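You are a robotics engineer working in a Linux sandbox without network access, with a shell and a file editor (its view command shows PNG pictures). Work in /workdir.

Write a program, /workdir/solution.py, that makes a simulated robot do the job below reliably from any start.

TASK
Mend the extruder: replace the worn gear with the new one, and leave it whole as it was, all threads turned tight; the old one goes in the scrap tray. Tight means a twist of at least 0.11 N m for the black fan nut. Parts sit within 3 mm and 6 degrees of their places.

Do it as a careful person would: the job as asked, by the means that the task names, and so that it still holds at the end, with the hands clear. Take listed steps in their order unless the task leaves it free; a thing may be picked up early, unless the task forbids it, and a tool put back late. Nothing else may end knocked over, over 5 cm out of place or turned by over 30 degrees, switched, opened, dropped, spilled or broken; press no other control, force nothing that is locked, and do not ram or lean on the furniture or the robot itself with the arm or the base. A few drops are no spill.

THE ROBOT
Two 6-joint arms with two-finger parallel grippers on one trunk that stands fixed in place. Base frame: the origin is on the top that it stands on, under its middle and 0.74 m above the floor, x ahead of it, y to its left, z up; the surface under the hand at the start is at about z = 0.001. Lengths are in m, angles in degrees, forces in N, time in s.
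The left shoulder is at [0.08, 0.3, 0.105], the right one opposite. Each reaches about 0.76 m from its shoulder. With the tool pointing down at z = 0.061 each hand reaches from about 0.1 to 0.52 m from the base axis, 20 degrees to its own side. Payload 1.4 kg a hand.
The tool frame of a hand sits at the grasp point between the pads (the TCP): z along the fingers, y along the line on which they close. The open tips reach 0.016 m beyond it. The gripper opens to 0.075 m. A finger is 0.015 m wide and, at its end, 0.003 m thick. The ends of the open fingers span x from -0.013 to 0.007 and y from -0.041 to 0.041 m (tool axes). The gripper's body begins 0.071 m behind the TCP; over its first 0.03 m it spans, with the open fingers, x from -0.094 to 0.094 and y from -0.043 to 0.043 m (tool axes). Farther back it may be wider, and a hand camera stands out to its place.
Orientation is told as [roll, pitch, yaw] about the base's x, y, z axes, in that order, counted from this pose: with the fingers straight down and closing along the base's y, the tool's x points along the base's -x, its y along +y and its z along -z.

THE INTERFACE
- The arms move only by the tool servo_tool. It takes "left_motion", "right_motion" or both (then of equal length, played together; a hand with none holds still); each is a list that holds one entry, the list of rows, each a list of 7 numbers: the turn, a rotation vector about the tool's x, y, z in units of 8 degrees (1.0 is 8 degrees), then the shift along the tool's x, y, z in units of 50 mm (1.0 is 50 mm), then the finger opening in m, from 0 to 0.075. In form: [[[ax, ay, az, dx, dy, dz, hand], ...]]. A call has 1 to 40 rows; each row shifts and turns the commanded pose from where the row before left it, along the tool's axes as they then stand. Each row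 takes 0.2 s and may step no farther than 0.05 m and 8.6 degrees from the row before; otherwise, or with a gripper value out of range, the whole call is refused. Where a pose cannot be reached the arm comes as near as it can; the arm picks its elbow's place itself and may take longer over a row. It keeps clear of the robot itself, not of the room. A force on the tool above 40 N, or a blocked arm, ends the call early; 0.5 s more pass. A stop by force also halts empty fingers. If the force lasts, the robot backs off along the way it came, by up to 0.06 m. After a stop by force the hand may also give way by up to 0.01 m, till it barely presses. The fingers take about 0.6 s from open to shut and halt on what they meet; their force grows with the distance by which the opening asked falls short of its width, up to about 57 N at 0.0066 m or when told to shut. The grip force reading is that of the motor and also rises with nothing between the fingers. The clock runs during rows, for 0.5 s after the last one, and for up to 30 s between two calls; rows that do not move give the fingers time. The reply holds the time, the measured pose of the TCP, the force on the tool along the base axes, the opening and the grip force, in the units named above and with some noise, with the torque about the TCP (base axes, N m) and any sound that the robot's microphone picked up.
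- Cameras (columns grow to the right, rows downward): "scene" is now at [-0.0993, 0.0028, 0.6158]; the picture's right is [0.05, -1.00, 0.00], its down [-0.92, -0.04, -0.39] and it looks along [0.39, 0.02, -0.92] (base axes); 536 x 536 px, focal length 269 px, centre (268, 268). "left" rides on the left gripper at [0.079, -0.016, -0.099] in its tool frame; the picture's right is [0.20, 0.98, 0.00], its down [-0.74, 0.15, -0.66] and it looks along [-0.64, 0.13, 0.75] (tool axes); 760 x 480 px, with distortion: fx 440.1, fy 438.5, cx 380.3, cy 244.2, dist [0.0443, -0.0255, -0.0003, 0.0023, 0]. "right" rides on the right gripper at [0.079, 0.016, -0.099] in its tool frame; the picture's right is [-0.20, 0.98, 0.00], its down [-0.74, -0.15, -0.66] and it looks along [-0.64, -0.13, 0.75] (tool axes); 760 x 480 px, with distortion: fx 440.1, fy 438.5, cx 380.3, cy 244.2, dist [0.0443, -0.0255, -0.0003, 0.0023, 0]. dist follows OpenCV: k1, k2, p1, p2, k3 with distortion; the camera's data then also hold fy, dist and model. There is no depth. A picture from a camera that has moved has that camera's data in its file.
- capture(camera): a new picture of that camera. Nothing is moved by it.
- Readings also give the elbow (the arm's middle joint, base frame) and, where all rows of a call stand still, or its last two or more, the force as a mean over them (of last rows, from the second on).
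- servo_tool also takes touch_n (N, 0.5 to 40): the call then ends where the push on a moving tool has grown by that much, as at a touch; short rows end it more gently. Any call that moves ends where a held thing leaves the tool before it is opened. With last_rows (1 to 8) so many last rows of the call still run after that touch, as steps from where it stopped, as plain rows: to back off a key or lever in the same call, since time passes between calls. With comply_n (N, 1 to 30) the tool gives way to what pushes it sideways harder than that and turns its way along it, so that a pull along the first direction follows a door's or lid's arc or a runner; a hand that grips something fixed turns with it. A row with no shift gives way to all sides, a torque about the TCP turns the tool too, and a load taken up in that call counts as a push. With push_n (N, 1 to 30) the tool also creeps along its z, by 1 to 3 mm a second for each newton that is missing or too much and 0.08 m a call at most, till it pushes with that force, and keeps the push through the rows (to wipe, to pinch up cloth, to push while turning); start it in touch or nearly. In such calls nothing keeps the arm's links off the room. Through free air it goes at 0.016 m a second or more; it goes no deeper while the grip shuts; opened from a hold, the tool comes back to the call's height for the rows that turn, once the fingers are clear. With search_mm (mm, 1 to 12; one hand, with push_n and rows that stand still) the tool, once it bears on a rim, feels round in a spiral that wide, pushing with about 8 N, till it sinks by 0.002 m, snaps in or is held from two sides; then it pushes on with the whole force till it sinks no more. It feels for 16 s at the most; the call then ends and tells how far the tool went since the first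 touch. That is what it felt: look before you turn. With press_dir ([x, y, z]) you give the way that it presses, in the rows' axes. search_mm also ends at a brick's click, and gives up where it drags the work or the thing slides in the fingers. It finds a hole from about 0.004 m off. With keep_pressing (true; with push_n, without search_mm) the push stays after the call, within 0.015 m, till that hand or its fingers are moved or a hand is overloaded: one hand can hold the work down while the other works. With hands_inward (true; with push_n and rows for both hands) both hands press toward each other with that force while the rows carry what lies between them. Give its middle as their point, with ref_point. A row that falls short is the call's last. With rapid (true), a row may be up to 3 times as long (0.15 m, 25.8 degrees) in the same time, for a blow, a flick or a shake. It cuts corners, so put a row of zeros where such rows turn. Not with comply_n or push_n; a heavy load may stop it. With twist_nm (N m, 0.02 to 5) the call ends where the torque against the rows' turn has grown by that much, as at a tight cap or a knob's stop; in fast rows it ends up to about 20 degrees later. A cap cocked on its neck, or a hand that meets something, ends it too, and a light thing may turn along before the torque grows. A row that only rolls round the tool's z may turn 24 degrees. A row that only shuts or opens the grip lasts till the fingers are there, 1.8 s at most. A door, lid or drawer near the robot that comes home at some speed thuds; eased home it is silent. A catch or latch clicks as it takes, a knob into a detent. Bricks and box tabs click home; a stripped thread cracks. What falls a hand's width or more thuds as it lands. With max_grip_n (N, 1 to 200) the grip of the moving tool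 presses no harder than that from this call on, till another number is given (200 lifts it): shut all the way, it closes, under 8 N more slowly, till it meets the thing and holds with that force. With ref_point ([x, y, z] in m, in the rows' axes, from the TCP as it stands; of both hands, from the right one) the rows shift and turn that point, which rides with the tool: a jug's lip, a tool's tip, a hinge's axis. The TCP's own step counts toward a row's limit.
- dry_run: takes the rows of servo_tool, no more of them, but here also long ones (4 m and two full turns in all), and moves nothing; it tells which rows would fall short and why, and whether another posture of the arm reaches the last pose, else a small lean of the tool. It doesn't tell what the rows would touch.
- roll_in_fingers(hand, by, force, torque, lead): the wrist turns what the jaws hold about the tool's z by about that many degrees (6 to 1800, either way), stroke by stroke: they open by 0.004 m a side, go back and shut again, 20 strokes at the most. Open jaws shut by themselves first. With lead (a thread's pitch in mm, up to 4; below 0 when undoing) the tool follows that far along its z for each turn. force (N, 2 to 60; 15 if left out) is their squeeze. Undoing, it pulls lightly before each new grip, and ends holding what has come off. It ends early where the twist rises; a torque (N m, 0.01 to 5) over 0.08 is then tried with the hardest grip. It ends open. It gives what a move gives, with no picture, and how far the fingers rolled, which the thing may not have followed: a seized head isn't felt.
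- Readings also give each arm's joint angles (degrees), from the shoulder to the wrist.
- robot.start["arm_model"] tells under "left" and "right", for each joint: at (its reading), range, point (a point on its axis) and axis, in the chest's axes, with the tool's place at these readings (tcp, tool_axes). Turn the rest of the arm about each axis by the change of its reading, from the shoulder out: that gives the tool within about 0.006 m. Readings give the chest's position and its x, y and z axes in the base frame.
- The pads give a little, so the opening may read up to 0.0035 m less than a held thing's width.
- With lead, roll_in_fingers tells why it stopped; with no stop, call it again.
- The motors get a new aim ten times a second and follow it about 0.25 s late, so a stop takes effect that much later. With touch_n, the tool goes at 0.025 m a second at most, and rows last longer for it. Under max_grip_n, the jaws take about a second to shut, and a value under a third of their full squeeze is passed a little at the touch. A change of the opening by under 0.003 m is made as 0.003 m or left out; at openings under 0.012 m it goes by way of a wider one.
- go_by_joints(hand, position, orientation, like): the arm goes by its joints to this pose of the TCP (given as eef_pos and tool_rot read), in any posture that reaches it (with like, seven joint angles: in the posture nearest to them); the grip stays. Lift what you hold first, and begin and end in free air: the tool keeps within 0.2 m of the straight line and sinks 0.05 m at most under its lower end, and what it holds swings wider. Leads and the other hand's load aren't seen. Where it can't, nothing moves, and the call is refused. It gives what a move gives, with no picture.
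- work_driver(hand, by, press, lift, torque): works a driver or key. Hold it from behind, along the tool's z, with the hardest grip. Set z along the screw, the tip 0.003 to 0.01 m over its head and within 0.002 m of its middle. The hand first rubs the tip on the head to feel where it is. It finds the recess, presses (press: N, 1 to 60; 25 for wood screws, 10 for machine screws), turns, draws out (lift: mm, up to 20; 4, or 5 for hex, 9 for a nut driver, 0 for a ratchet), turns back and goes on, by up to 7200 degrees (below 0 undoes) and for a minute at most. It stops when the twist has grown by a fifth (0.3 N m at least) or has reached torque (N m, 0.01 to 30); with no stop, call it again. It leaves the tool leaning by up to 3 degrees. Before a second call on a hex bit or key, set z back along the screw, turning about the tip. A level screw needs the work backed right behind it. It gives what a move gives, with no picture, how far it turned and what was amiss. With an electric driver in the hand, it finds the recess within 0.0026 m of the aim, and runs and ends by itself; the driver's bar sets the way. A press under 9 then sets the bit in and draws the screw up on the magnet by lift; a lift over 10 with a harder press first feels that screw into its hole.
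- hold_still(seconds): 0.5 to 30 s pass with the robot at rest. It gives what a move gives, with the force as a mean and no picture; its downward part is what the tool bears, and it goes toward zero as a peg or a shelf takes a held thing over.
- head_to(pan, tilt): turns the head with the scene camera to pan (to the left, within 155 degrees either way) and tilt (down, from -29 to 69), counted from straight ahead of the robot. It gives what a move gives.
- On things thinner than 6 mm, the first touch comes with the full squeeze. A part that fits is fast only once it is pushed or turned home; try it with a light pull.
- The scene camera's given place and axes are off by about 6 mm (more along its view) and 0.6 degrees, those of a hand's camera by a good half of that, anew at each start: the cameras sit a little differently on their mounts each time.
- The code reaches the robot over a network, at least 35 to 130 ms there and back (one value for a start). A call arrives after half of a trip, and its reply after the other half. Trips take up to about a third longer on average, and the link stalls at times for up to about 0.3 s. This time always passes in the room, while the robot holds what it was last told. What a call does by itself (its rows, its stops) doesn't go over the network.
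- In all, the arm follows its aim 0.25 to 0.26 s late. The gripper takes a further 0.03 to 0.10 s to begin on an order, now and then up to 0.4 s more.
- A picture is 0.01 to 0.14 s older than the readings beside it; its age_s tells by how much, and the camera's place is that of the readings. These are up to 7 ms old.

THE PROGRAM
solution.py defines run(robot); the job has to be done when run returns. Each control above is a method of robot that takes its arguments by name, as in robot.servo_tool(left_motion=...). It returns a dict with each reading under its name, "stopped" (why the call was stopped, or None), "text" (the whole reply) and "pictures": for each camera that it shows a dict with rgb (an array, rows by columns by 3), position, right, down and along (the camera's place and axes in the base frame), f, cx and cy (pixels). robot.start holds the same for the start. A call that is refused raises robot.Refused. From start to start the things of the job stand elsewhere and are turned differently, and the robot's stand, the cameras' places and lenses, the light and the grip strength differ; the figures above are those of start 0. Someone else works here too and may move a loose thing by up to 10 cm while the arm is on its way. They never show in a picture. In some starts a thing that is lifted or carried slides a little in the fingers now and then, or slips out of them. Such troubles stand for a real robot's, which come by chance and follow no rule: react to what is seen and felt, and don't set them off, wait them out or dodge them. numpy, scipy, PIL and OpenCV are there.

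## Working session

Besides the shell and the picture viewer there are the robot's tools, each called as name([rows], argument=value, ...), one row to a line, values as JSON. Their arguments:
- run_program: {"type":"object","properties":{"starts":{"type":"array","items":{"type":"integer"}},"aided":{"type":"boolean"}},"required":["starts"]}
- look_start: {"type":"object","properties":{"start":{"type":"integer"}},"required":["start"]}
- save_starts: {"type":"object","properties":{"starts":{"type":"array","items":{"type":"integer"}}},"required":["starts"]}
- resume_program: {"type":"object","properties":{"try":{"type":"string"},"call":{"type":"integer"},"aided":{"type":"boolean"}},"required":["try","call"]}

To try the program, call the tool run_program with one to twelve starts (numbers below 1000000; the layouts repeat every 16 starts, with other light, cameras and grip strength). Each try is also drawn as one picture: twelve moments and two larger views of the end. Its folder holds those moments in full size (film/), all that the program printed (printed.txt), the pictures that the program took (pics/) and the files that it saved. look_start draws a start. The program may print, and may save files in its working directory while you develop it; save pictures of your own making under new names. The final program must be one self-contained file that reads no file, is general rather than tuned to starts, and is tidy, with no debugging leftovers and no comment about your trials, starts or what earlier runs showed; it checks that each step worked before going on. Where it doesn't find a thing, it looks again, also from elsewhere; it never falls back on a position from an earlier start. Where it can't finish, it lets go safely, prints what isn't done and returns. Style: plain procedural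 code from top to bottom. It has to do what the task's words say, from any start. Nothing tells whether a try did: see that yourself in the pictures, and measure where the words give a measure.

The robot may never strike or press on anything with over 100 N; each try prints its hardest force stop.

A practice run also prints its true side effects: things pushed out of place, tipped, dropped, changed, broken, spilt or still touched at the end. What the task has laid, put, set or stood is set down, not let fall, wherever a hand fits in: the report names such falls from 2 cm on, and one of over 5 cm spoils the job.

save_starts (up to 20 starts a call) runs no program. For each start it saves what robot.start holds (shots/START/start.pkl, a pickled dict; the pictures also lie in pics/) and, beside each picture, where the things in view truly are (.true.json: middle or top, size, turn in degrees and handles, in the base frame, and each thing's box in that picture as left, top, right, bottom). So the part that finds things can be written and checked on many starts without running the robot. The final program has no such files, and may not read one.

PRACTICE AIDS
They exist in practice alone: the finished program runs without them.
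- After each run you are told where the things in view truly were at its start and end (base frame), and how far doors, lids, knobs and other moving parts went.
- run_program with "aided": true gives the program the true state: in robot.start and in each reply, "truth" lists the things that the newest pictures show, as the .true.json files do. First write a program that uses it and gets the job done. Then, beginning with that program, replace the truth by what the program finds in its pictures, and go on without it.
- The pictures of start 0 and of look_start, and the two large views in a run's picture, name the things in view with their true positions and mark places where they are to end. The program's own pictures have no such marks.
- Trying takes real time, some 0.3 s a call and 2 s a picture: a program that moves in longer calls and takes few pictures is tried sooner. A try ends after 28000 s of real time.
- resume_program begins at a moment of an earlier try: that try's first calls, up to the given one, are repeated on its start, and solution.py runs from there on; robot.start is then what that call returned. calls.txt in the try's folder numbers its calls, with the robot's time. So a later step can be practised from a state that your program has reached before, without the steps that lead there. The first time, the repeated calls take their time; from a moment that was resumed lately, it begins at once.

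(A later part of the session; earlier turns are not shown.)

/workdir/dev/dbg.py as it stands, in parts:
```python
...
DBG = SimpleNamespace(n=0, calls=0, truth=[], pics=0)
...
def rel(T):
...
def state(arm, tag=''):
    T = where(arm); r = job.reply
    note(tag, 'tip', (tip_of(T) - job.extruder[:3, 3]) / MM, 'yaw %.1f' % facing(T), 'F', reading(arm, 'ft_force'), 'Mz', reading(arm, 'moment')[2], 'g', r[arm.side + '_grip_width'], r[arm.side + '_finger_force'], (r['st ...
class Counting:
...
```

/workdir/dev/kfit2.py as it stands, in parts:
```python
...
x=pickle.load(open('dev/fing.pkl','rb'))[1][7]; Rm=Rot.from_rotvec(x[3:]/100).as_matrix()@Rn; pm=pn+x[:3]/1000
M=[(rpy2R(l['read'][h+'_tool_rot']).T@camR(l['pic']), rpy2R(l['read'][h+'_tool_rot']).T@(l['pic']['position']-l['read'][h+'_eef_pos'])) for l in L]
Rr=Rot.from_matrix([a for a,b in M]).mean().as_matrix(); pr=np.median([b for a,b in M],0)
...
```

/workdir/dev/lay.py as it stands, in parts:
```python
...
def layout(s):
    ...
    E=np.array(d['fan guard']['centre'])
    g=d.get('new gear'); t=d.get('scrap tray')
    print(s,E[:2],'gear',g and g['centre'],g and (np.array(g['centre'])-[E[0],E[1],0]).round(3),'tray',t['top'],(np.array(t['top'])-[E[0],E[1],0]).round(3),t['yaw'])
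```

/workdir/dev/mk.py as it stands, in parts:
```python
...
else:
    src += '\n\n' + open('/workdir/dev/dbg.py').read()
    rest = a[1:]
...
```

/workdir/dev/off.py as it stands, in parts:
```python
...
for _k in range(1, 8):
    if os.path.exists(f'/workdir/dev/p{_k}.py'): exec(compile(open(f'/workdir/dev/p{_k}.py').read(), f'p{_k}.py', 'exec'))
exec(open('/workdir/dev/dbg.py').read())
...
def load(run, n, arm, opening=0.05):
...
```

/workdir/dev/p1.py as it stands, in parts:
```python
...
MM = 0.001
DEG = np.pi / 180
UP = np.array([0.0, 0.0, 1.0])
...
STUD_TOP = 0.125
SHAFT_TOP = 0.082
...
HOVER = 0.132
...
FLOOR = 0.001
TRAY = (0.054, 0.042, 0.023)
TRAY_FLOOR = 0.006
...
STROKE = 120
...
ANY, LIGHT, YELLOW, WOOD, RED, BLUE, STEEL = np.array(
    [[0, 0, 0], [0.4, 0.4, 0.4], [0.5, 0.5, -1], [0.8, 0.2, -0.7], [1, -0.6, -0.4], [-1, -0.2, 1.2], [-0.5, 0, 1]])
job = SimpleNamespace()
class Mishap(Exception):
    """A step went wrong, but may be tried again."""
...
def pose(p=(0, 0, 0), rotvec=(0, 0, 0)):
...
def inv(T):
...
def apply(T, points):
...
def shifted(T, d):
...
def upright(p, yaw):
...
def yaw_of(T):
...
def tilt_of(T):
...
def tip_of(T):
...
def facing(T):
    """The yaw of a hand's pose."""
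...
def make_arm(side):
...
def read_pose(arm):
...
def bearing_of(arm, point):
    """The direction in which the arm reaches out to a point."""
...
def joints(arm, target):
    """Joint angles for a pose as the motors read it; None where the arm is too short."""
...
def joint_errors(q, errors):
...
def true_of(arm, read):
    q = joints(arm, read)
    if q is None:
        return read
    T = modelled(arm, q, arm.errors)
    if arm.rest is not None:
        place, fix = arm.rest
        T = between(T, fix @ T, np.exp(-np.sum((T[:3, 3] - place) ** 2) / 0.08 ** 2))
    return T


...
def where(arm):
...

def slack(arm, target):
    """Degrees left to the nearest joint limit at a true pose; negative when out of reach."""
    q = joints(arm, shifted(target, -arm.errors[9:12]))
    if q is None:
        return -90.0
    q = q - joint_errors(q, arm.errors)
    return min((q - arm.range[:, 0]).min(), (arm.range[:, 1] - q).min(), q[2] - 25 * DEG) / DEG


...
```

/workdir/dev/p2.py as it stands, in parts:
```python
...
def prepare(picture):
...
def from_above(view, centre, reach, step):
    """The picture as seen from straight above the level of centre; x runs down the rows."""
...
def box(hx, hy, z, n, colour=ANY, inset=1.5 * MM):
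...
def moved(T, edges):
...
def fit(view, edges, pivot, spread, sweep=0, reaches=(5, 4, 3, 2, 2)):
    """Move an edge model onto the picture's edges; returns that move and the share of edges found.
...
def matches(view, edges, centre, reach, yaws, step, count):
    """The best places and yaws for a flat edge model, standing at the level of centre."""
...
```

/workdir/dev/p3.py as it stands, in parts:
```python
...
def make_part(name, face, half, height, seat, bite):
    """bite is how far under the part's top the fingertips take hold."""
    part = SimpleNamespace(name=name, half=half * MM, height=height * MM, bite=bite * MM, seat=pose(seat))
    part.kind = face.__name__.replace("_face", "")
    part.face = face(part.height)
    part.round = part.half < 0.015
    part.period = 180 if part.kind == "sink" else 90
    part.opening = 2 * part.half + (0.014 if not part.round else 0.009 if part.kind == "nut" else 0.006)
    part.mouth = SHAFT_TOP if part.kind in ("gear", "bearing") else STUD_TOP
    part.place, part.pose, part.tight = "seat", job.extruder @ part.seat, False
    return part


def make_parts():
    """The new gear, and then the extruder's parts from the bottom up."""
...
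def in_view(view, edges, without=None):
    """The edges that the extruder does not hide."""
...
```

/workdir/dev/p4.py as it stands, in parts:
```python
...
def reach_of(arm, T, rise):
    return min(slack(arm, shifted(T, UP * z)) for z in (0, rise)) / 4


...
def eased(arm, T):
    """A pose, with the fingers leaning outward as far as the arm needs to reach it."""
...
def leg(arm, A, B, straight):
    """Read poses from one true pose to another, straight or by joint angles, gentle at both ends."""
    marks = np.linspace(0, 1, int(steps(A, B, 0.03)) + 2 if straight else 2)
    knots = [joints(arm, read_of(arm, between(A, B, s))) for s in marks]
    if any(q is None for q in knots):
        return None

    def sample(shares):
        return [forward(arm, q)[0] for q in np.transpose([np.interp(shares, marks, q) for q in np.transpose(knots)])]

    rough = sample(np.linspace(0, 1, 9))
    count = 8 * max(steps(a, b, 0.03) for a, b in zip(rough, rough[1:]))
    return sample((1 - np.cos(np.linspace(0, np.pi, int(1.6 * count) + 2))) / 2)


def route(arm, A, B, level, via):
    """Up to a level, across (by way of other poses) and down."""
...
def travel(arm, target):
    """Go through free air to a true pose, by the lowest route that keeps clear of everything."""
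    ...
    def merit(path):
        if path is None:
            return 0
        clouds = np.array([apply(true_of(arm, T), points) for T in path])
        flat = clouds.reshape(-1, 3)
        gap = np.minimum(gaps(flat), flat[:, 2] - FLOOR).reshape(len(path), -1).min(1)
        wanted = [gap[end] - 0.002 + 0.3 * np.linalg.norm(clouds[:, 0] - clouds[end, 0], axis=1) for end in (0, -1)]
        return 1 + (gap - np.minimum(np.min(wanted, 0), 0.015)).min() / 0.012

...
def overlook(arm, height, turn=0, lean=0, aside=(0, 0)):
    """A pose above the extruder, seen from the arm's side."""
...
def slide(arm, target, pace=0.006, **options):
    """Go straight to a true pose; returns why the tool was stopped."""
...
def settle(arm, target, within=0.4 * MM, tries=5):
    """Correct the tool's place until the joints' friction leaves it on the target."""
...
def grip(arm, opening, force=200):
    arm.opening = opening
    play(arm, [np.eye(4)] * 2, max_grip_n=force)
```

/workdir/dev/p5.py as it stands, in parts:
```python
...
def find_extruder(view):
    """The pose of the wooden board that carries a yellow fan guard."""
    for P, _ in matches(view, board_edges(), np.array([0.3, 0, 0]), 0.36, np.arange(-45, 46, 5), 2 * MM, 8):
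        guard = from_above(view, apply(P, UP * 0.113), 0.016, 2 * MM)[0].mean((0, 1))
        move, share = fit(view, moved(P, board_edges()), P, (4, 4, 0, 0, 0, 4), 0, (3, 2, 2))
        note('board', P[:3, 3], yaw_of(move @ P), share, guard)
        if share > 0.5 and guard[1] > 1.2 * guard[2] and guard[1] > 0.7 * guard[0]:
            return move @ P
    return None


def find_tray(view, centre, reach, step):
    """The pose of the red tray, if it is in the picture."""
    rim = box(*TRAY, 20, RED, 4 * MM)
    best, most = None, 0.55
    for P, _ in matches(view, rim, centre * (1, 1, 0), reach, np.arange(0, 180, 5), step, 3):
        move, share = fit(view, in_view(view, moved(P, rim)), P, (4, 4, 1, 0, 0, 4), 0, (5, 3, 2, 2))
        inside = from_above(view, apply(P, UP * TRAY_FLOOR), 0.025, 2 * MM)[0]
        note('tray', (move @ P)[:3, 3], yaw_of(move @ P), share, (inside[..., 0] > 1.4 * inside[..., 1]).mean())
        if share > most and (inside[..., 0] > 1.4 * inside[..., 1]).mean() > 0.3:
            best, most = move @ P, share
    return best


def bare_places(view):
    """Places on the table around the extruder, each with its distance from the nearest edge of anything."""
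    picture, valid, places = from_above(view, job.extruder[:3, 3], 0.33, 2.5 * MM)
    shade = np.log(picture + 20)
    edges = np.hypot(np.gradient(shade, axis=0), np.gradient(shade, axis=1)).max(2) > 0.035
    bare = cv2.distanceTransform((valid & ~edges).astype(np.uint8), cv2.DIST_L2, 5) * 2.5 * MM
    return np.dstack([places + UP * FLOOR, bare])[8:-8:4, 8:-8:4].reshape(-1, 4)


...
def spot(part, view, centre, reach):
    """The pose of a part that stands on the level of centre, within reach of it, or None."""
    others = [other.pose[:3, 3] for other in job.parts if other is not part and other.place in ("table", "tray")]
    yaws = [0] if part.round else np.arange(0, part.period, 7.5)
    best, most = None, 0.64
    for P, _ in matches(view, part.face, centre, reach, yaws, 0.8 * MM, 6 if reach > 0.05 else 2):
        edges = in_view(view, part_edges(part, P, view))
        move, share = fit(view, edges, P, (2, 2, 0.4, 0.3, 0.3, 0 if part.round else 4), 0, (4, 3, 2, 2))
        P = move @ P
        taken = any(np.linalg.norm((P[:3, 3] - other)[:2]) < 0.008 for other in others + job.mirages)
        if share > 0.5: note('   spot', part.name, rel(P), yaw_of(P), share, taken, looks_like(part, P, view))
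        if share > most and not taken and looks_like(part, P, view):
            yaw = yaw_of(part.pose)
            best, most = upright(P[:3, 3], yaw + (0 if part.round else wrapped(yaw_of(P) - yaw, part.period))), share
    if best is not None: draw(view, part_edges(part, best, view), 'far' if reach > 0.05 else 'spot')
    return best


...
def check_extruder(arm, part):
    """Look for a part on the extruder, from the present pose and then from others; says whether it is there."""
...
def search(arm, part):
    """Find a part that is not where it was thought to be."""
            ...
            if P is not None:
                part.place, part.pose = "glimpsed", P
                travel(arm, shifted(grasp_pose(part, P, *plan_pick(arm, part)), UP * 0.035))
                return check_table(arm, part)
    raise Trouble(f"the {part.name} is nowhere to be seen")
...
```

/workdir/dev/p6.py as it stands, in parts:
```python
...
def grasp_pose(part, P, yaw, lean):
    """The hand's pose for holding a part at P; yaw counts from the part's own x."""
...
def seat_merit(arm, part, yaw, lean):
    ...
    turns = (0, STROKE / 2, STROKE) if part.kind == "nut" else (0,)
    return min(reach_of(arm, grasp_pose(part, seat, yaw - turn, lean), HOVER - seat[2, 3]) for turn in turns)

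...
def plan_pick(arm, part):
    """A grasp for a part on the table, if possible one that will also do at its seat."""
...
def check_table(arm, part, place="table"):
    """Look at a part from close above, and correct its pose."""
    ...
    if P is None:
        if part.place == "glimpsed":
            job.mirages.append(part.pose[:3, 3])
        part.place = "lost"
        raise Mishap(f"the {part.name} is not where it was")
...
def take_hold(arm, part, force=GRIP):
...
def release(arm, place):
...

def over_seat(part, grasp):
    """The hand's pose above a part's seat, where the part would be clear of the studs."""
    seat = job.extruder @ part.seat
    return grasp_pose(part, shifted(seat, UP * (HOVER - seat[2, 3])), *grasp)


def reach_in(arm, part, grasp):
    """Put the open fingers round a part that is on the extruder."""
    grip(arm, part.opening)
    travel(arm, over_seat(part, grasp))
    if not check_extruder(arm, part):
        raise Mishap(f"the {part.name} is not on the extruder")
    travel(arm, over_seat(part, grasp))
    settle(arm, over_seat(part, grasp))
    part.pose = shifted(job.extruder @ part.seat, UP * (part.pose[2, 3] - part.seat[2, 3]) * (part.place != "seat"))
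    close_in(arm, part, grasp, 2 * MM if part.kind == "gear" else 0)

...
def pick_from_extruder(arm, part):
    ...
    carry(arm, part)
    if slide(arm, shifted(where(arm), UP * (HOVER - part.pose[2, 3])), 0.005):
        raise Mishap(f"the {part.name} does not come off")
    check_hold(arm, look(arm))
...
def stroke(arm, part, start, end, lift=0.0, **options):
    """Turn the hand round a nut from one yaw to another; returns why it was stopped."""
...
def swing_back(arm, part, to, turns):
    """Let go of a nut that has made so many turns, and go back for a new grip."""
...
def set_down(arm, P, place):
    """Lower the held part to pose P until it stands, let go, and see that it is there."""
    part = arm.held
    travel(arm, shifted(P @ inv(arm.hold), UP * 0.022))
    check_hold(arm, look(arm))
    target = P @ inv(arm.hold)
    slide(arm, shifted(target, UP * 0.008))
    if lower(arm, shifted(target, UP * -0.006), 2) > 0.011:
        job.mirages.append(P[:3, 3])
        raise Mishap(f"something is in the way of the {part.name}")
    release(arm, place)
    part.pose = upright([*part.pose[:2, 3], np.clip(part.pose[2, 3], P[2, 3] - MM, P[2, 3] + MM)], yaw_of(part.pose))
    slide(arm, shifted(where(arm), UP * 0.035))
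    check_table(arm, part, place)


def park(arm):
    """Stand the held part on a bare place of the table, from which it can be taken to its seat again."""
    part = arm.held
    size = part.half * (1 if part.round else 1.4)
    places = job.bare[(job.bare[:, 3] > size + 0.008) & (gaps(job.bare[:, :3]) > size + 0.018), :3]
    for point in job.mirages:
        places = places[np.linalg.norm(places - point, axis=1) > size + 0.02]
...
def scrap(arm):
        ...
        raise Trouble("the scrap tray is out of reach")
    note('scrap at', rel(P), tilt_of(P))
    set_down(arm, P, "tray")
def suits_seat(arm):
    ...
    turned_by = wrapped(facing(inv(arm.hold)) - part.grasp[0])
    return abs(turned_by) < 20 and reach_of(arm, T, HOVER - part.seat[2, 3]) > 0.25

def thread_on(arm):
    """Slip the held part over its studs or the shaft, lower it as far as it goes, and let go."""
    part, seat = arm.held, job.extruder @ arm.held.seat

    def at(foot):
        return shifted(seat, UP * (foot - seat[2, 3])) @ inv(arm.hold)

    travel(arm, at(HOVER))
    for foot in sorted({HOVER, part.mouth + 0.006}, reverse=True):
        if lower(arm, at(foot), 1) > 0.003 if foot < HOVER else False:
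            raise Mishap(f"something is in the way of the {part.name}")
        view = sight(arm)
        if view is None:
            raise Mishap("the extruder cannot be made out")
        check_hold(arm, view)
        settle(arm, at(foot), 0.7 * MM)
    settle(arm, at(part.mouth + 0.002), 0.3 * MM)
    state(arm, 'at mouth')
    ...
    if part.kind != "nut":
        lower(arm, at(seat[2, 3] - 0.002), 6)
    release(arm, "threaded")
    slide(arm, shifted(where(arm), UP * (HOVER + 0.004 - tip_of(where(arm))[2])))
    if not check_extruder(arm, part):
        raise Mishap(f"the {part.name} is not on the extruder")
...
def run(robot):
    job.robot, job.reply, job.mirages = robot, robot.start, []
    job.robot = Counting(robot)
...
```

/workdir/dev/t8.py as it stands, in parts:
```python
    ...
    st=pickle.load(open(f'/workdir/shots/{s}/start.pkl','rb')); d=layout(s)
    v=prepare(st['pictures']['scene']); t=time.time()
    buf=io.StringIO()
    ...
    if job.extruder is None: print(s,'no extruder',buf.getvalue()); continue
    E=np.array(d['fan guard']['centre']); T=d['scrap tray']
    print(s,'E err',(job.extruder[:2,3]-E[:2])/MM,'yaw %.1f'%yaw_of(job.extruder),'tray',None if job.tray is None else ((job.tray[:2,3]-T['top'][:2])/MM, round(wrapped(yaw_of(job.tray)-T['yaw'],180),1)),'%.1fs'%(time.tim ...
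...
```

View /workdir/pics/m.png

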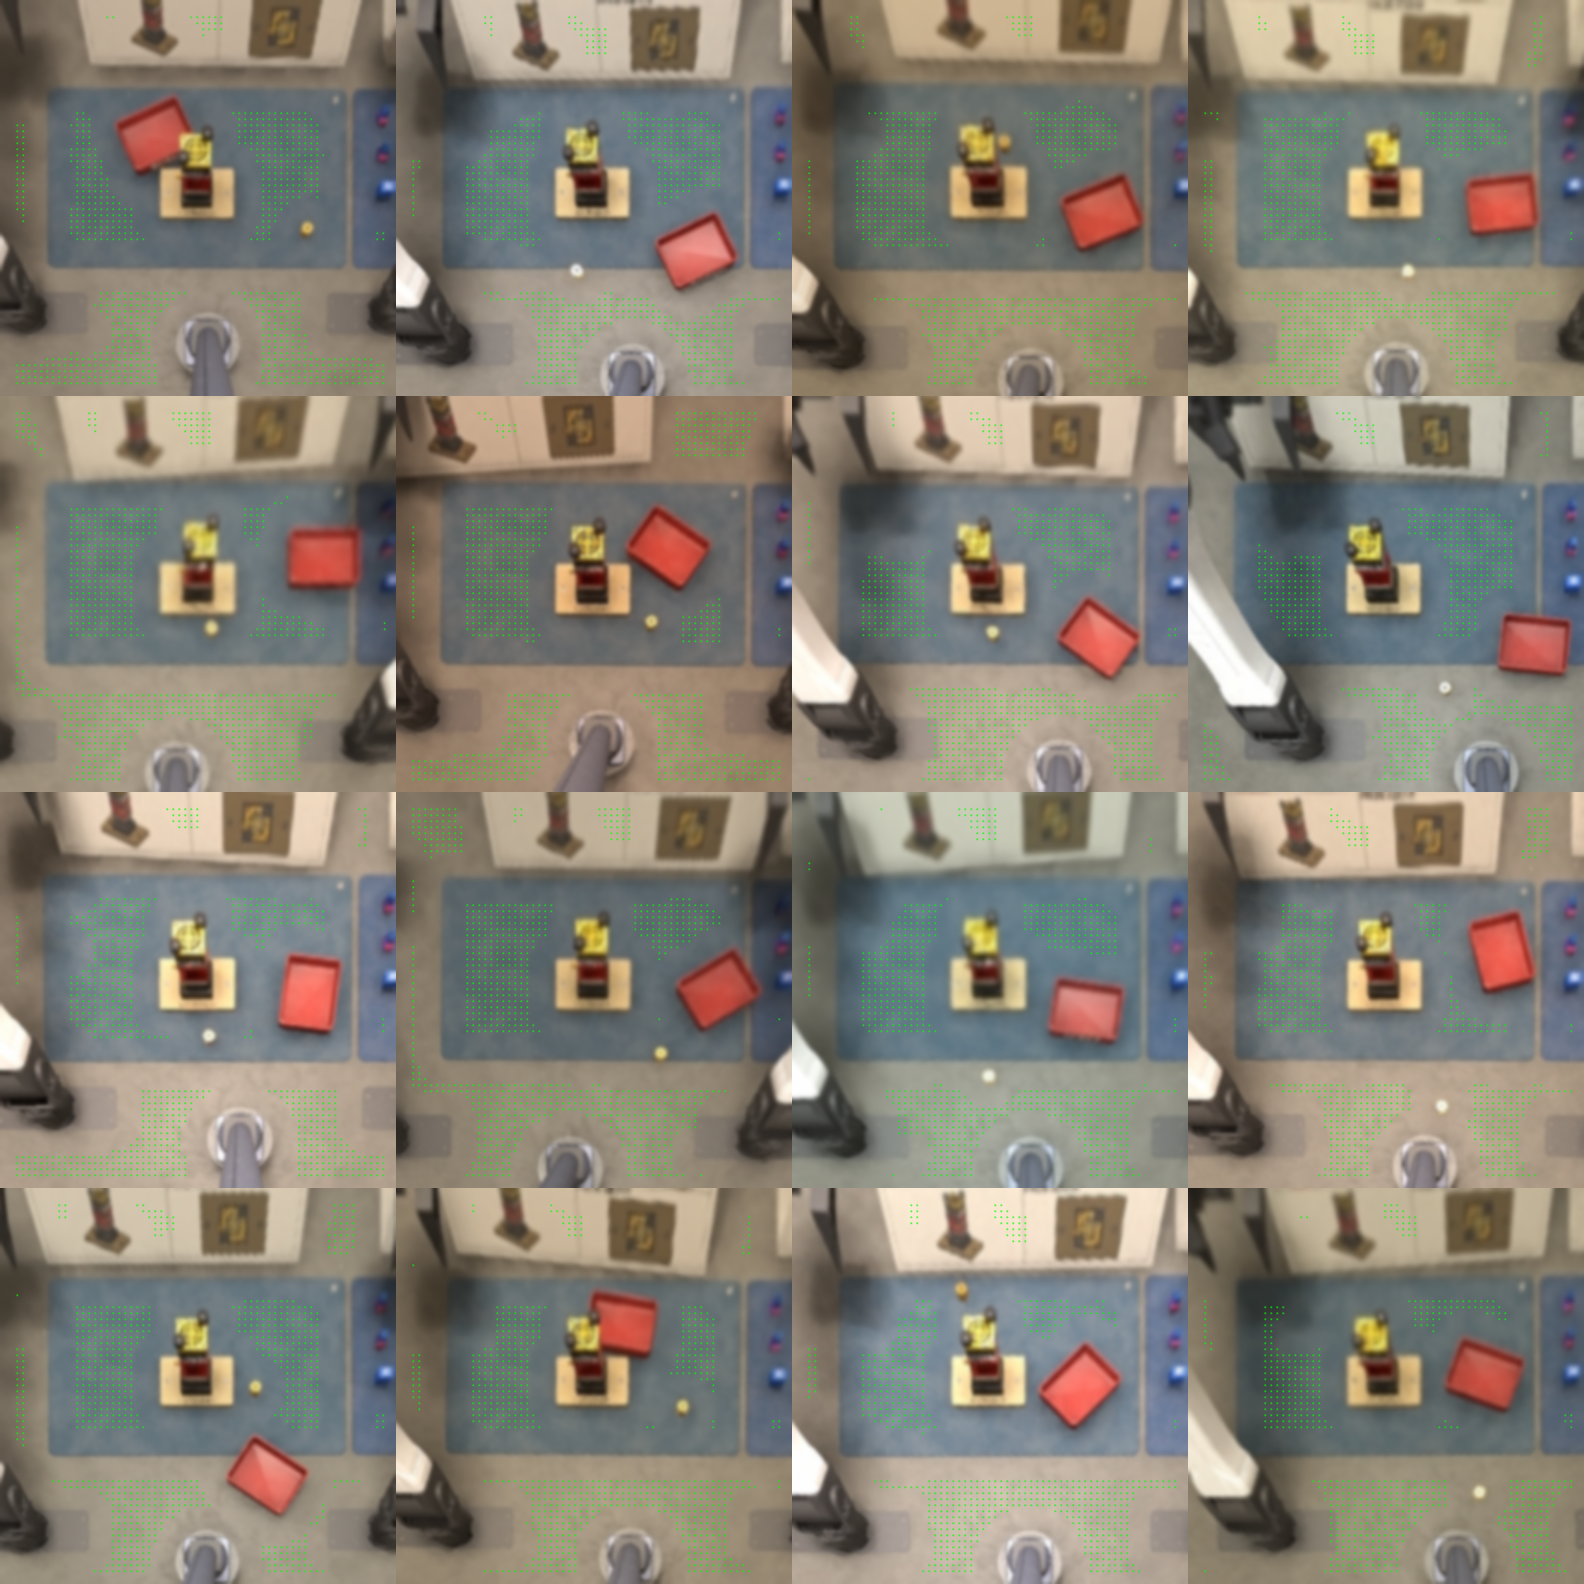

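```bash
cd /workdir; python3 - <<'E'
p=open('dev/p5.py').read()
a=p.index('def find_tray'); b=p.index('def bare_places')
p=p[:a]+'''def find_tray(view, centre, reach, step):
    """The pose of the red tray, if it is in the picture."""
    best, most = None, 0.4
    for P, _ in matches(view, box(*TRAY[:2], TRAY[2] / 2, 20, RED), centre * (1, 1, 0), reach, np.arange(0, 180, 5), step, 3):
        edges = box(*TRAY, 20, RED, 4 * MM)
        to_eye = apply(inv(P), view.pose[:3, 3]) - edges[:, :3]
        edges[(np.cross(edges[:, 3:6], UP) * to_eye).sum(1) > 0, 2] = FLOOR
        move, share = fit(view, in_view(view, moved(P, edges)), P, (4, 4, 1, 0, 0, 4), 0, (8, 5, 3, 2, 2))
        inside, valid, _ = from_above(view, apply(move @ P, UP * TRAY_FLOOR), 0.025, 2 * MM)
        red = (valid & (inside[..., 0] > 1.4 * inside[..., 1])).sum() / max(valid.sum(), 100)
        note('tray', (move @ P)[:3, 3], yaw_of(move @ P), share, red)
        if share * red > most:
            best, most = move @ P, share * red
    return best


'''+p[b:]
p=p.replace("if share > 0.5 and guard[1]","if share > 0.35 and guard[1]")
open('dev/p5.py','w').write(p)
E
cd dev; python3 t8.py v | grep -E "E err|tray.* (1.0|0.[5-9][0-9]*)$" | cut -c1-150
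cat > fake.py <<'E'
# kinematic stand-in: checks the planner and the program's flow on all layouts, with true places instead of vision
import sys, json, pickle, os, time
for _k in range(1, 7): exec(compile(open(f'/workdir/dev/p{_k}.py').read(), f'p{_k}.py', 'exec'))
exec(open('/workdir/dev/dbg.py').read())
from lay import layout
draw = truth = checkpoint = state = lambda *a: None
class Fake:
    class Refused(Exception): pass
    def __init__(s, n):
        s.start = pickle.load(open(f'/workdir/shots/{n}/start.pkl', 'rb')); s.r = dict(s.start); s.t = 0; s.calls = 0; s.pics = 0
        job.robot = s; job.reply = s.start
        s.arms = {k: make_arm(k) for k in ('left', 'right')}; s.T = {k: read_pose(a) for k, a in s.arms.items()}
        s.minslack = 99; s.ming = 9; s.turn = 0
    def rep(s):
        s.calls += 1; r = dict(s.r, stopped=None, text='', time_s=s.t)
        for k, T in s.T.items():
            r[k + '_eef_pos'] = T[:3, 3]; r[k + '_tool_rot'] = Rotation.from_matrix((T @ pose(rotvec=(0, -np.pi, 0)))[:3, :3]).as_euler('xyz', degrees=True)
        return r
    def servo_tool(s, left_motion=None, right_motion=None, rapid=False, **o):
        k = 'left' if left_motion else 'right'; rows = (left_motion or right_motion)[0]
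        for r in rows:
            r = np.array(r); lim = 3 if rapid else 1
            if np.linalg.norm(r[:3]) * 8 > 8.6 * lim or np.linalg.norm(r[3:6]) > lim or not 0 <= r[6] <= .075: raise s.Refused(f'row {r}')
            s.T[k] = s.T[k] @ pose(r[3:6] * .05, r[:3] * 8 * DEG)
            sl = slack(s.arms[k], s.T[k])
            if sl < 0 and s.minslack >= 0: note('LIMIT', sl, tip_of(s.T[k]), facing(s.T[k]))
            s.minslack = min(s.minslack, sl)
        w = rows[-1][6]
        if w == 0: w = 2 * CUR[0].half - MM
        s.r[k + '_grip_width'] = w; s.t += .2 * len(rows) + .65 + (.6 if 'max_grip_n' in o else 0)
        return s.rep()
    def hold_still(s, seconds): s.t += seconds; return s.rep()
CUR = [None]
_bring = bring
def bring(arm, part, goal):
    CUR[0] = part; t = job.robot.r.t; _bring(arm, part, goal); LOG.append(f'{part.name}>{goal} {job.robot.r.t - t:.0f}')
def survey():
    v = prepare(job.robot.start['pictures']['scene']); E = D['fan guard']['centre']
    job.extruder = find_extruder(v); off = np.r_[E[:2], 0] - job.extruder[:3, 3]; job.bare = bare_places(v); job.bare[:, :3] += off
    job.extruder = pose((E[0], E[1], 0)); job.parts = make_parts(); T = D['scrap tray']; job.tray = upright((*T['top'][:2], 0), T['yaw'])
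def find_mount(arm):
    arm.mount = pose((.079, 0, -.099))
    for turn, lean in ((0.4, 25),): travel(arm, overlook(arm, 0.165, -turn * bearing_of(arm, job.extruder[:3, 3]), lean))
def look(arm): job.robot.r.pics += 1; return SimpleNamespace(tool=where(arm))
def sight(arm, without=None, rough=False):
    if len(arm.sightings) < 5: arm.sightings.append(0)
    return look(arm)
def mask_out(*a): pass
def find_tray(*a): return job.tray
def check_hold(arm, view): pass
def spot(part, view, centre, reach):
    if part.name == 'new gear' and part.place == 'lost':
        return pose(G) if np.abs(G - centre).max() < .1 else None
    return part.pose
def spot_threaded(part, view):
    P = job.extruder @ part.seat
    return shifted(P, UP * .004) if part.kind == 'nut' and part.pose[2, 3] > .115 else P
def unscrew(arm, part):
    end, lean = part.grasp; reach_in(arm, part, (end - STROKE, lean)); take_hold(arm, part); stroke(arm, part, end - STROKE, end); swing_back(arm, part, end - STROKE, 1); take_hold(arm, part); stroke(arm, part, end - STROKE, end)
    part.pose = part.pose @ upright((0, 0, 0), 0)
def screw_on(arm, part):
    reach_in(arm, part, part.grasp); part.tight = True; part.place = 'seat'; slide(arm, shifted(where(arm), UP * .018))
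_lower = lower
def lower(arm, target, tries=4):
    if arm.held:
        z = (target @ arm.hold)[2, 3]; floor = arm.held.seat[2, 3] if np.linalg.norm(rel(target @ arm.hold)[:2]) < 30 else FLOOR
        target = shifted(target, UP * max(0, floor - z))
    return _lower(arm, target, tries)
_note = note
def note(*a):
    if a[0] in ('LIMIT', 'MISHAP') or len(sys.argv) > 2: _note(*a)
    if a[0] == 'park at': PARK.append(tuple(a[1][:2].round().astype(int).tolist()))
    if a[0] == 'grasp': GR.append(a[2] and (round(a[2][0]), a[2][1]))
    if a[0] == 'scrap at': GR.append(('tray', round(a[2])))
for n in eval(sys.argv[1]):
    D = layout(n); LOG = []; PARK = []; GR = []; DBG.calls = 0
    E = np.array(D['fan guard']['centre'])
    G = np.r_[(D['new gear']['centre'][:2] if 'new gear' in D else E[:2] + {2: (.085, -.025), 4: (-.07, -.025)}[n]), FLOOR]
    f = Fake(n); t = time.time(); run(f)
    print(n, job.arm.side, 'sim %.0fs cpu %.0fs calls %d pics %d slack %.1f' % (f.t, time.time() - t, f.calls, f.pics, f.minslack), GR, PARK, sep='\n   ')
    if len(sys.argv) > 2: print(LOG)
E
timeout 560 python3 fake.py "[7]" v 2>&1 | tail -50
```

```text
0 E err [-1.09 -3.12] yaw -0.2 tray (array([ 1.08, -3.34]), np.float64(0.3)) 0.3s
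[0 0] tray [ 0.35  0.08 -0.  ] 115.317 0.797 1.0
[0 0] tray [ 0.32  0.06 -0.  ] 124.89 0.548 0.624
1 E err [4.03 0.86] yaw 0.2 tray (array([8.89, 0.38]), np.float64(-0.1)) 0.2s
[0 0] tray [ 0.21 -0.1  -0.  ] 115.862 1.0 1.0
2 E err [ 6.29 16.91] yaw -0.1 tray (array([10.16, 11.21]), np.float64(-0.4)) 0.2s
[0 0] tray [ 0.28 -0.1   0.  ] 111.617 0.988 1.0
[0 0] tray [0.32 0.09 0.  ] 89.621 0.58 0.51
3 E err [-7.53 -8.3 ] yaw -0.0 tray (array([ 0.49, -7.92]), np.float64(-0.2)) 0.2s
[0 0] tray [ 0.28 -0.18 -0.  ] 95.762 0.75 1.0
[0 0] tray [ 0.24 -0.19 -0.  ] 94.449 0.55 0.63
4 E err [ 1.95 -3.58] yaw -0.1 tray (array([10.54, -8.11]), np.float64(0.5)) 0.2s
[0 0] tray [ 0.36 -0.24 -0.  ] 90.523 0.9 1.0
[0 0] tray [ 0.35 -0.24  0.  ] 89.858 0.75 1.0
5 E err [1.46 2.47] yaw -0.2 tray (array([7.07, 0.08]), np.float64(-1.0)) 0.2s
[0 0] tray [ 0.33 -0.1  -0.  ] 54.006 0.787 1.0
[0 0] tray [0.26 0.03 0.  ] 89.03 0.6 0.814
6 E err [-4.93  2.98] yaw 0.2 tray (array([-1.05,  2.92]), np.float64(-1.2)) 0.2s
[0 0] tray [ 0.22 -0.06 -0.  ] 52.761 0.762 1.0
7 E err [-1.01 -5.16] yaw 0.4 tray (array([ 2.99, -6.29]), np.float64(0.6)) 0.2s
[0 0] tray [ 0.21 -0.08  0.  ] 84.563 0.65 1.0
8 E err [15.73  0.92] yaw 0.5 tray (array([21.98, -6.42]), np.float64(0.8)) 0.2s
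[0 0] tray [ 0.26 -0.12 -0.  ] 172.774 0.75 1.0
[0 0] tray [ 0.26 -0.15 -0.  ] -0.649 0.575 0.763
9 E err [-3.09  5.97] yaw -0.3 tray (array([2.07, 2.03]), np.float64(-0.1)) 0.3s
[0 0] tray [ 0.3  -0.23 -0.  ] 120.865 1.0 1.0
10 E err [7.53 8.13] yaw 0.1 tray (array([12.05,  5.4 ]), np.float64(-0.9)) 0.2s
[0 0] tray [ 0.27 -0.08  0.  ] 81.074 0.65 1.0
11 E err [0.4  9.02] yaw 0.3 tray (array([7.56, 8.45]), np.float64(1.1)) 0.2s
[0 0] tray [ 0.36 -0.11 -0.  ] 15.058 0.725 1.0
[0 0] tray [ 0.34 -0.12  0.  ] 89.285 0.4 1.0
12 E err [-5.17  4.05] yaw 0.2 tray (array([1.11, 2.75]), np.float64(-0.0)) 0.2s
[0 0] tray [ 0.15 -0.09  0.  ] 55.975 0.787 1.0
13 E err [-10.49  -7.91] yaw -0.3 tray (array([-10.74,  -5.64]), np.float64(-2.2)) 0.2s
[0 0] tray [ 0.39  0.01 -0.  ] 78.826 0.75 1.0
[0 0] tray [0.37 0.   0.  ] 170.205 0.627 1.0
14 E err [-0.86 -5.14] yaw 0.2 tray (array([ 6.42, -5.59]), np.float64(-0.4)) 0.2s
[0 0] tray [ 0.3  -0.09 -0.  ] 134.616 0.963 1.0
15 E err [-3.23  8.12] yaw 0.5 tray (array([4.58, 8.15]), np.float64(-0.7)) 0.2s
[0 0] tray [ 0.31 -0.04  0.  ] 69.306 0.75 1.0
[0 0] tray [ 0.31 -0.07 -0.  ] 88.958 0.362 0.93
[2 8] board [0.3  0.16 0.  ] 0.448 0.844 [182.48 171.9   71.11]
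[8 29] errors [0. 0. 0. 0. 0. 0. 0. 0. 0.] [0. 0. 0. 0. 0. 0.] 0.0
[8 29] grasp new gear (-55, 0)
[8 29] grasp worn gear (-55, 0)
[8 29] grasp bearing (-50, 0)
[8 29] grasp cover (0, 0)
[8 29] grasp heat sink (0, 0)
[8 29] grasp fan (0, 0)
[8 29] grasp fan guard (0, 0)
[8 29] grasp far nut (np.float64(31.683893537168142), 0)
[8 29] grasp near nut (np.float64(31.683893537168142), 0)
[11 35] LIMIT -2.014 [0.24 0.24 0.14] -108.376
[12 47] DONE new gear table
[24 73] park at [ -70. -110.    1.] -85.832
[29 85] DONE near nut table
[41 111] park at [ 50. 120.   1.] -33.995
[46 120] DONE far nut table
[53 132] park at [ -10. -130.    1.] -23.123
[58 141] DONE fan guard table
[65 154] park at [-10. 130.   1.] -0.464
[70 163] DONE fan table
[77 176] park at [ 50. 180.   1.] 9.267
[82 186] DONE heat sink table
[89 201] park at [  70. -110.    1.] -12.54
[94 211] DONE cover table
[101 226] park at [ 80. 100.   1.] 44.391
[106 236] DONE bearing table
[114 256] scrap at [ -94. -246.    6.] 0.0
[119 265] DONE worn gear tray
[132 291] DONE new gear seat
[145 317] DONE bearing seat
[158 342] DONE cover seat
[171 368] DONE heat sink seat
[184 391] DONE fan seat
[197 413] DONE fan guard seat
[215 440] DONE far nut seat
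[233 472] DONE near nut seat
The extruder is mended.
7
   left
   sim 479s cpu 13s calls 236 pics 83 slack -15.6
   [(-55, 0), (-55, 0), (-50, 0), (0, 0), (0, 0), (0, 0), (0, 0), (32, 0), (32, 0), ('tray', 0)]
   [(-70, -110), (50, 120), (-10, -130), (-10, 130), (50, 180), (70, -110), (80, 100)]
['new gear>table 17', 'near nut>table 38', 'far nut>table 35', 'fan guard>table 21', 'fan>table 22', 'heat sink>table 23', 'cover>table 24', 'bearing>table 25', 'worn gear>tray 28', 'new gear>seat 26', 'bearing>seat 26', 'cover>seat 26', 'heat sink>seat 25', 'fan>seat 23', 'fan guard>seat 23', 'far nut>seat 27', 'near nut>seat 31']
```

```bash
cd /workdir/dev; python3 - <<'E'
p=open('fake.py').read()
p=p.replace("if sl < 0 and s.minslack >= 0: note('LIMIT', sl, tip_of(s.T[k]), facing(s.T[k]))","if sl < 0 and s.calls != getattr(s,'lc',0): s.lc = s.calls; import traceback; note('LIMIT', sl, tip_of(s.T[k]), facing(s.T[k]), joints(s.arms[k], s.T[k]) / DEG, [f.name for f in traceback.extract_stack()[4:-3]])")
open('fake.py','w').write(p)
E
timeout 560 python3 fake.py "range(16)" 2>&1 | cut -c1-220
```

```text
The extruder is mended.
0
   left
   sim 512s cpu 16s calls 242 pics 89 slack 4.0
   [(-55, 6), (-55, 6), (-50, 6), (0, 6), (0, 6), (0, 6), (0, 6), (5, 12), (5, 6), ('tray', 0)]
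   [(-140, -10), (20, 130), (-40, 120), (60, 170), (-70, -110), (-160, 50), (-90, 0)]
The extruder is mended.
1
   left
   sim 471s cpu 12s calls 235 pics 82 slack 3.4
   [(-55, 6), (-55, 6), (-50, 6), (0, 6), (0, 6), (0, 6), (0, 6), (17, 6), (17, 6), ('tray', 0)]
   [(40, 120), (0, 130), (-160, -30), (100, 90), (50, 180), (-60, 110), (-90, -30)]
The extruder is mended.
2
   left
   sim 492s cpu 12s calls 240 pics 87 slack 3.4
   [(-55, 6), (-55, 6), (-50, 6), (0, 6), (0, 6), (0, 6), (0, 6), (17, 6), (17, 6), ('tray', 0)]
   [(40, 120), (0, 130), (-170, -60), (50, 180), (-60, 110), (100, 100), (-100, -30)]
The extruder is mended.
3
   left
   sim 480s cpu 13s calls 235 pics 82 slack 4.3
   [(-55, 12), (-55, 12), (-50, 6), (0, 12), (0, 12), (0, 12), (0, 12), (11, 18), (11, 6), ('tray', 6)]
   [(10, 130), (-140, 0), (-50, 120), (70, 110), (40, 180), (-190, -30), (-90, 30)]
The extruder is mended.
4
   right
   sim 507s cpu 14s calls 236 pics 82 slack 3.4
   [(125, 24), (125, 24), (130, 18), (0, 6), (0, 6), (0, 6), (0, 6), (108, 12), (108, 12), ('tray', 0)]
   [(10, -110), (-150, 20), (-50, -120), (90, -90), (-80, 100), (-170, -40), (-90, -90)]
The extruder is mended.
5
   left
   sim 469s cpu 14s calls 235 pics 82 slack 4.0
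   [(-55, 6), (-55, 6), (-50, 6), (0, 6), (0, 6), (0, 6), (0, 6), (5, 12), (5, 6), ('tray', 6)]
   [(50, 120), (80, 100), (-10, 130), (80, 170), (-80, 100), (140, 70), (-100, -10)]
The extruder is mended.
6
   left
   sim 486s cpu 14s calls 235 pics 82 slack 3.7
   [(-55, 6), (-55, 6), (-50, 0), (0, 0), (0, 0), (0, 0), (0, 0), (23, 6), (23, 0), ('tray', 0)]
   [(50, 120), (-90, -80), (-10, 130), (50, 180), (-160, -100), (20, -120), (80, 100)]
[11 35] LIMIT -2.014 [0.24 0.24 0.14] -108.376 [ 16.03 -15.02 108.45  90.01  74.49 -92.44] ['search', 'travel']
[12 40] LIMIT -4.097 [0.27 0.24 0.13] -110.072 [  -0.84   -3.35  105.8    92.1    56.7  -115.28] ['search', 'travel']
The extruder is mended.
7
   left
   sim 479s cpu 14s calls 236 pics 83 slack -15.6
   [(-55, 0), (-55, 0), (-50, 0), (0, 0), (0, 0), (0, 0), (0, 0), (32, 0), (32, 0), ('tray', 0)]
   [(-70, -110), (50, 120), (-10, -130), (-10, 130), (50, 180), (70, -110), (80, 100)]
The extruder is mended.
8
   left
   sim 492s cpu 18s calls 235 pics 82 slack 3.9
   [(-55, 6), (-55, 6), (-50, 0), (0, 0), (0, 0), (0, 0), (0, 0), (10, 6), (10, 0), ('tray', 0)]
   [(80, 100), (-100, -60), (30, 130), (100, 160), (140, 80), (-50, 120), (-80, -100)]
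The extruder is mended.
9
   right
   sim 519s cpu 14s calls 237 pics 83 slack 3.5
   [(125, 24), (125, 24), (130, 18), (0, 6), (0, 6), (0, 6), (0, 6), (108, 12), (108, 12), ('tray', 0)]
   [(30, -120), (-140, 0), (90, -100), (-180, 40), (-70, 110), (-170, -50), (0, -100)]
The extruder is mended.
10
   left
   sim 471s cpu 13s calls 235 pics 82 slack 3.5
   [(-55, 6), (-55, 6), (-50, 6), (0, 6), (0, 6), (0, 6), (0, 6), (17, 6), (17, 6), ('tray', 0)]
   [(40, 120), (0, 130), (90, 90), (-170, -60), (50, 180), (-60, 110), (-90, -30)]
The extruder is mended.
11
   left
   sim 474s cpu 13s calls 235 pics 82 slack 3.4
   [(-55, 6), (-55, 6), (-50, 6), (0, 6), (0, 6), (0, 6), (0, 6), (17, 6), (17, 6), ('tray', 12)]
   [(40, 120), (0, 130), (90, 90), (-160, -30), (50, 180), (-70, -110), (-100, -60)]
The extruder is mended.
12
   left
   sim 482s cpu 12s calls 235 pics 82 slack 4.4
   [(-55, 12), (-55, 12), (-50, 6), (0, 12), (0, 12), (0, 12), (0, 12), (11, 18), (11, 6), ('tray', 0)]
   [(10, 130), (-140, 0), (-50, 120), (70, 110), (40, 180), (-160, 60), (-90, 30)]
The extruder is mended.
13
   left
   sim 478s cpu 12s calls 236 pics 83 slack 3.5
   [(-55, 6), (-55, 6), (-50, 6), (0, 6), (0, 6), (0, 6), (0, 6), (17, 6), (17, 6), ('tray', 0)]
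   [(40, 120), (-140, -50), (-20, 130), (90, 90), (50, 180), (-70, -100), (-140, -10)]
The extruder is mended.
14
   left
   sim 539s cpu 14s calls 249 pics 95 slack 3.4
   [(-55, 6), (-55, 6), (-50, 6), (0, 6), (0, 6), (0, 6), (0, 6), (17, 6), (17, 6), ('tray', 0)]
   [(40, 120), (-140, -50), (-20, 130), (90, 90), (50, 180), (-160, 10), (-90, -30)]
The extruder is mended.
15
   left
   sim 504s cpu 13s calls 238 pics 85 slack 3.7
   [(-55, 6), (-55, 6), (-50, 0), (0, 0), (0, 0), (0, 0), (0, 0), (23, 6), (23, 0), ('tray', 0)]
   [(50, 120), (-90, -90), (-10, 130), (50, 180), (-160, -100), (-160, -20), (80, 100)]
```

```bash
cd /workdir/dev; python3 - <<'E'
def sub(f, *pairs):
    p=open(f).read()
    for a,b in pairs:
        assert p.count(a)==1, (f,a,p.count(a))
        p=p.replace(a,b)
    open(f,'w').write(p)
open('ed.py','w').write('''def sub(f, *pairs):
    f = '/workdir/dev/' + f
    p=open(f).read()
    for a,b in pairs:
        assert p.count(a)==1, (f,a,p.count(a))
        p=p.replace(a,b)
    open(f,'w').write(p)
''')
sub('p3.py',('''    part.mouth = SHAFT_TOP if part.kind in ("gear", "bearing") else STUD_TOP
''','''    part.mouth, part.clear = (SHAFT_TOP, 0.102) if part.kind in ("gear", "bearing") else (STUD_TOP, HOVER)
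'''))
sub('p4.py',('''for z in (0, rise)) / 4''','''for z in (0, rise)) / 3'''),
('''    rough = sample(np.linspace(0, 1, 9))
''','''    rough = sample(np.linspace(0, 1, 9))
'''),
('''    if any(q is None for q in knots):
        return None
''','''    if any(q is None for q in knots) or min(leeway(arm, q) for q in knots[1:]) < 0:
        return None
'''))
sub('p1.py',('''    if q is None:
        return -90.0
    q = q - joint_errors(q, arm.errors)
    return min((q - arm.range[:, 0]).min(), (arm.range[:, 1] - q).min(), q[2] - 25 * DEG) / DEG
''','''    return -90.0 if q is None else leeway(arm, q - joint_errors(q, arm.errors))
'''),
('''def slack(arm, target):
    """Degrees left to the nearest joint limit at a true pose; negative when out of reach."""
''','''def leeway(arm, q):
    """Degrees left to the nearest joint limit; negative beyond it."""
    return min((q - arm.range[:, 0]).min(), (arm.range[:, 1] - q).min(), q[2] - 25 * DEG) / DEG


def slack(arm, target):
'''))
sub('p6.py',('''grasp_pose(part, seat, yaw - turn, lean), HOVER - seat[2, 3])''','''grasp_pose(part, seat, yaw - turn, lean), part.clear - seat[2, 3])'''),
('''def over_seat(part, grasp):
    """The hand's pose above a part's seat, where the part would be clear of the studs."""
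    seat = job.extruder @ part.seat
    return grasp_pose(part, shifted(seat, UP * (HOVER - seat[2, 3])), *grasp)
''','''def over_seat(part, foot):
    """A part's pose straight above its seat."""
    return job.extruder @ pose(UP * (foot - part.seat[2, 3])) @ part.seat


def draw_out(arm, part, foot):
    """Lift the hand straight up from a part's height, and on to where it is clear of the studs."""
    here = where(arm)
    stopped = slide(arm, shifted(here, UP * (part.clear - foot)), 0.005)
    return stopped or part.clear < HOVER and slide(arm, eased(arm, shifted(here, UP * (HOVER - foot))), 0.008)
'''),
('''    travel(arm, over_seat(part, grasp))
    if not check_extruder(arm, part):
        raise Mishap(f"the {part.name} is not on the extruder")
    travel(arm, over_seat(part, grasp))
    settle(arm, over_seat(part, grasp))
    part.pose = shifted(job.extruder @ part.seat, UP * (part.pose[2, 3] - part.seat[2, 3]) * (part.place != "seat"))
''','''    above = eased(arm, grasp_pose(part, over_seat(part, HOVER), *grasp))
    travel(arm, above)
    if not check_extruder(arm, part):
        raise Mishap(f"the {part.name} is not on the extruder")
    if not settle(arm, above, 0.004, 0):
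        travel(arm, above)
    settle(arm, above, MM)
    if part.clear < HOVER:
        slide(arm, grasp_pose(part, over_seat(part, part.clear), *grasp), 0.008)
        sight(arm, part)
    part.pose = over_seat(part, part.seat[2, 3] if part.place == "seat" else part.pose[2, 3])
'''),
('''    if slide(arm, shifted(where(arm), UP * (HOVER - part.pose[2, 3])), 0.005):
''','''    if draw_out(arm, part, part.pose[2, 3]):
'''),
('''reach_of(arm, T, HOVER - part.seat[2, 3]) > 0.25''','''reach_of(arm, T, part.clear - part.seat[2, 3]) > 0.25'''),
('''    part, seat = arm.held, job.extruder @ arm.held.seat

    def at(foot):
        return shifted(seat, UP * (foot - seat[2, 3])) @ inv(arm.hold)

    travel(arm, at(HOVER))
    for foot in sorted({HOVER, part.mouth + 0.006}, reverse=True):
        if lower(arm, at(foot), 1) > 0.003 if foot < HOVER else False:
            raise Mishap(f"something is in the way of the {part.name}")
        view = sight(arm)
        if view is None:
            raise Mishap("the extruder cannot be made out")
        check_hold(arm, view)
        settle(arm, at(foot), 0.7 * MM)
''','''    part = arm.held

    def at(foot):
        return over_seat(part, foot) @ inv(arm.hold)

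    def measure():
        view = sight(arm)
        if view is None:
            raise Mishap("the extruder cannot be made out")
        check_hold(arm, view)

    travel(arm, eased(arm, at(HOVER)))
    measure()
    if part.clear < HOVER:
        settle(arm, eased(arm, at(HOVER)), MM)
        slide(arm, at(part.clear), 0.008)
        slide(arm, at(part.mouth + 0.008))
        measure()
    settle(arm, at(part.mouth + 0.006), MM)
'''),
('''        lower(arm, at(seat[2, 3] - 0.002), 6)
    release(arm, "threaded")
    slide(arm, shifted(where(arm), UP * (HOVER + 0.004 - tip_of(where(arm))[2])))
''','''        lower(arm, at(part.seat[2, 3] - 0.002), 6)
    release(arm, "threaded")
    draw_out(arm, part, part.pose[2, 3])
'''))
E
timeout 560 python3 fake.py "[3,4,7,14]" 2>&1 | cut -c1-220; python3 mk.py dev
```

```text
The extruder is mended.
3
   left
   sim 477s cpu 12s calls 234 pics 78 slack 3.0
   [(-55, 6), (-55, 6), (-50, 0), (0, 6), (0, 6), (0, 6), (0, 6), (11, 12), (11, 6), ('tray', 12)]
   [(10, 130), (-140, 0), (-50, 120), (70, 110), (40, 180), (-190, -30), (-90, 30)]
there is no clear way to go; trying again
[10 35] MISHAP there is no clear way to go
The extruder is mended.
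4
   right
   sim 522s cpu 14s calls 246 pics 81 slack 2.9
   [(-55, 0), (-55, 0), (-50, 0), (0, 6), (0, 6), (0, 6), (0, 6), (108, 6), (108, 6), ('tray', 0)]
   [(10, -110), (-150, 20), (50, -110), (-50, -120), (100, -80), (-80, 100), (-170, -40), (-90, 0)]
The extruder is mended.
7
   left
   sim 477s cpu 13s calls 230 pics 79 slack 2.7
   [(-55, 0), (-55, 0), (-50, 0), (0, 0), (0, 0), (0, 0), (0, 0), (32, 0), (32, 0), ('tray', 0)]
   [(-70, -110), (50, 120), (-10, -130), (-10, 130), (50, 180), (70, -110), (80, 100)]
The extruder is mended.
14
   left
   sim 530s cpu 12s calls 244 pics 91 slack 2.9
   [(-55, 0), (-55, 0), (-50, 0), (0, 6), (0, 6), (0, 6), (0, 6), (17, 6), (-3, 0), ('tray', 0)]
   [(40, 120), (-140, -50), (-20, 130), (90, 90), (50, 180), (-160, 10), (-90, -30)]
1510 lines
```

```bash
cd /workdir/dev; cp p4.py /tmp/p4.bak; python3 - <<'E'
from ed import sub
sub('p4.py',('''    if path is None:
        raise Mishap("there is no clear way to go")''','''    if path is None:
        note('NOWAY', tip_of(here), facing(here), tilt_of(here @ pose(rotvec=(0, np.pi, 0))), tip_of(target), facing(target), tilt_of(target @ pose(rotvec=(0, np.pi, 0))), [round(merit(route(arm, here, target, level, via)), 2) for via in ([], [overlook(arm, 0.17)]) for level in (0, 0.06, 0.15, 0.18)])
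        raise Mishap("there is no clear way to go")'''))
E
timeout 560 python3 fake.py "[4]" v 2>&1 | cut -c1-220 | sed -n '12,40p'
```

```text
[10 35] NOWAY [ 0.16 -0.11  0.12] 61.576 0.0 [ 0.24 -0.06  0.05] -55.0 40.0 [0, 0, 0, 0, 0, 0, 0, 0]
there is no clear way to go; trying again
[10 35] MISHAP there is no clear way to go
[17 46] park at [  10. -110.    1.] 61.766
[22 56] DONE new gear table
[33 81] park at [-150.   20.    1.] -35.818
[38 91] DONE near nut table
[49 118] park at [  50. -110.    1.] -79.398
[54 129] DONE far nut table
[60 140] park at [ -50. -120.    1.] 62.179
[65 151] DONE fan guard table
[71 164] park at [100. -80.   1.] 28.574
[76 174] DONE fan table
[82 186] park at [-80. 100.   1.] 65.844
[87 197] DONE heat sink table
[93 211] park at [-170.  -40.    1.] 71.784
[98 222] DONE cover table
[106 240] park at [-90.   0.   1.] 134.947
[112 256] DONE bearing table
[122 281] scrap at [  44. -202.    6.] 0.0
[127 289] DONE worn gear tray
[143 317] DONE new gear seat
[161 355] DONE bearing seat
[173 384] DONE cover seat
[185 410] DONE heat sink seat
[197 433] DONE fan seat
[209 457] DONE fan guard seat
[226 485] DONE far nut seat
[243 513] DONE near nut seat
```

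```bash
cd /workdir/dev; python3 - <<'E'
from ed import sub
sub('p5.py',('''part.place, part.pose = "glimpsed", P
                travel(arm, shifted(grasp_pose(part, P, *plan_pick(arm, part)), UP * 0.035))
                return check_table(arm, part)''','''part.place, part.pose = "table", P
                return'''),
('''        taken = any(np.linalg.norm((P[:3, 3] - other)[:2]) < 0.008 for other in others + job.mirages)
''','''        taken = sum(np.linalg.norm((P[:3, 3] - other)[:2]) < 0.008 for other in 2 * others + job.letdowns) > 1
'''))
sub('p6.py',('''        if part.place == "glimpsed":
            job.mirages.append(part.pose[:3, 3])
''','''        job.letdowns.append(part.pose[:3, 3])
'''),("job.mirages.append(P[:3, 3])","job.letdowns.append(P[:3, 3])"),("in job.mirages:","in job.letdowns:"),("job.mirages = ","job.letdowns = "))
E
timeout 560 python3 fake.py "[4,6]" 2>&1 | cut -c1-220; python3 mk.py dev
```

```text
The extruder is mended.
4
   right
   sim 528s cpu 13s calls 242 pics 81 slack 2.9
   [(-55, 0), (-55, 0), (-50, 0), (0, 6), (0, 6), (0, 6), (0, 6), (108, 6), (108, 6), ('tray', 0)]
   [(10, -110), (-150, 20), (-50, -120), (90, -90), (-80, 100), (-170, -40), (-90, -90), (-90, 30)]
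The extruder is mended.
6
   left
   sim 470s cpu 12s calls 228 pics 77 slack 4.0
   [(-55, 0), (-55, 0), (-50, 0), (0, 0), (0, 0), (0, 0), (0, 0), (23, 6), (23, 0), ('tray', 0)]
   [(50, 120), (-90, -80), (-10, 130), (50, 180), (-160, -100), (20, -120), (80, 100)]
1509 lines
```

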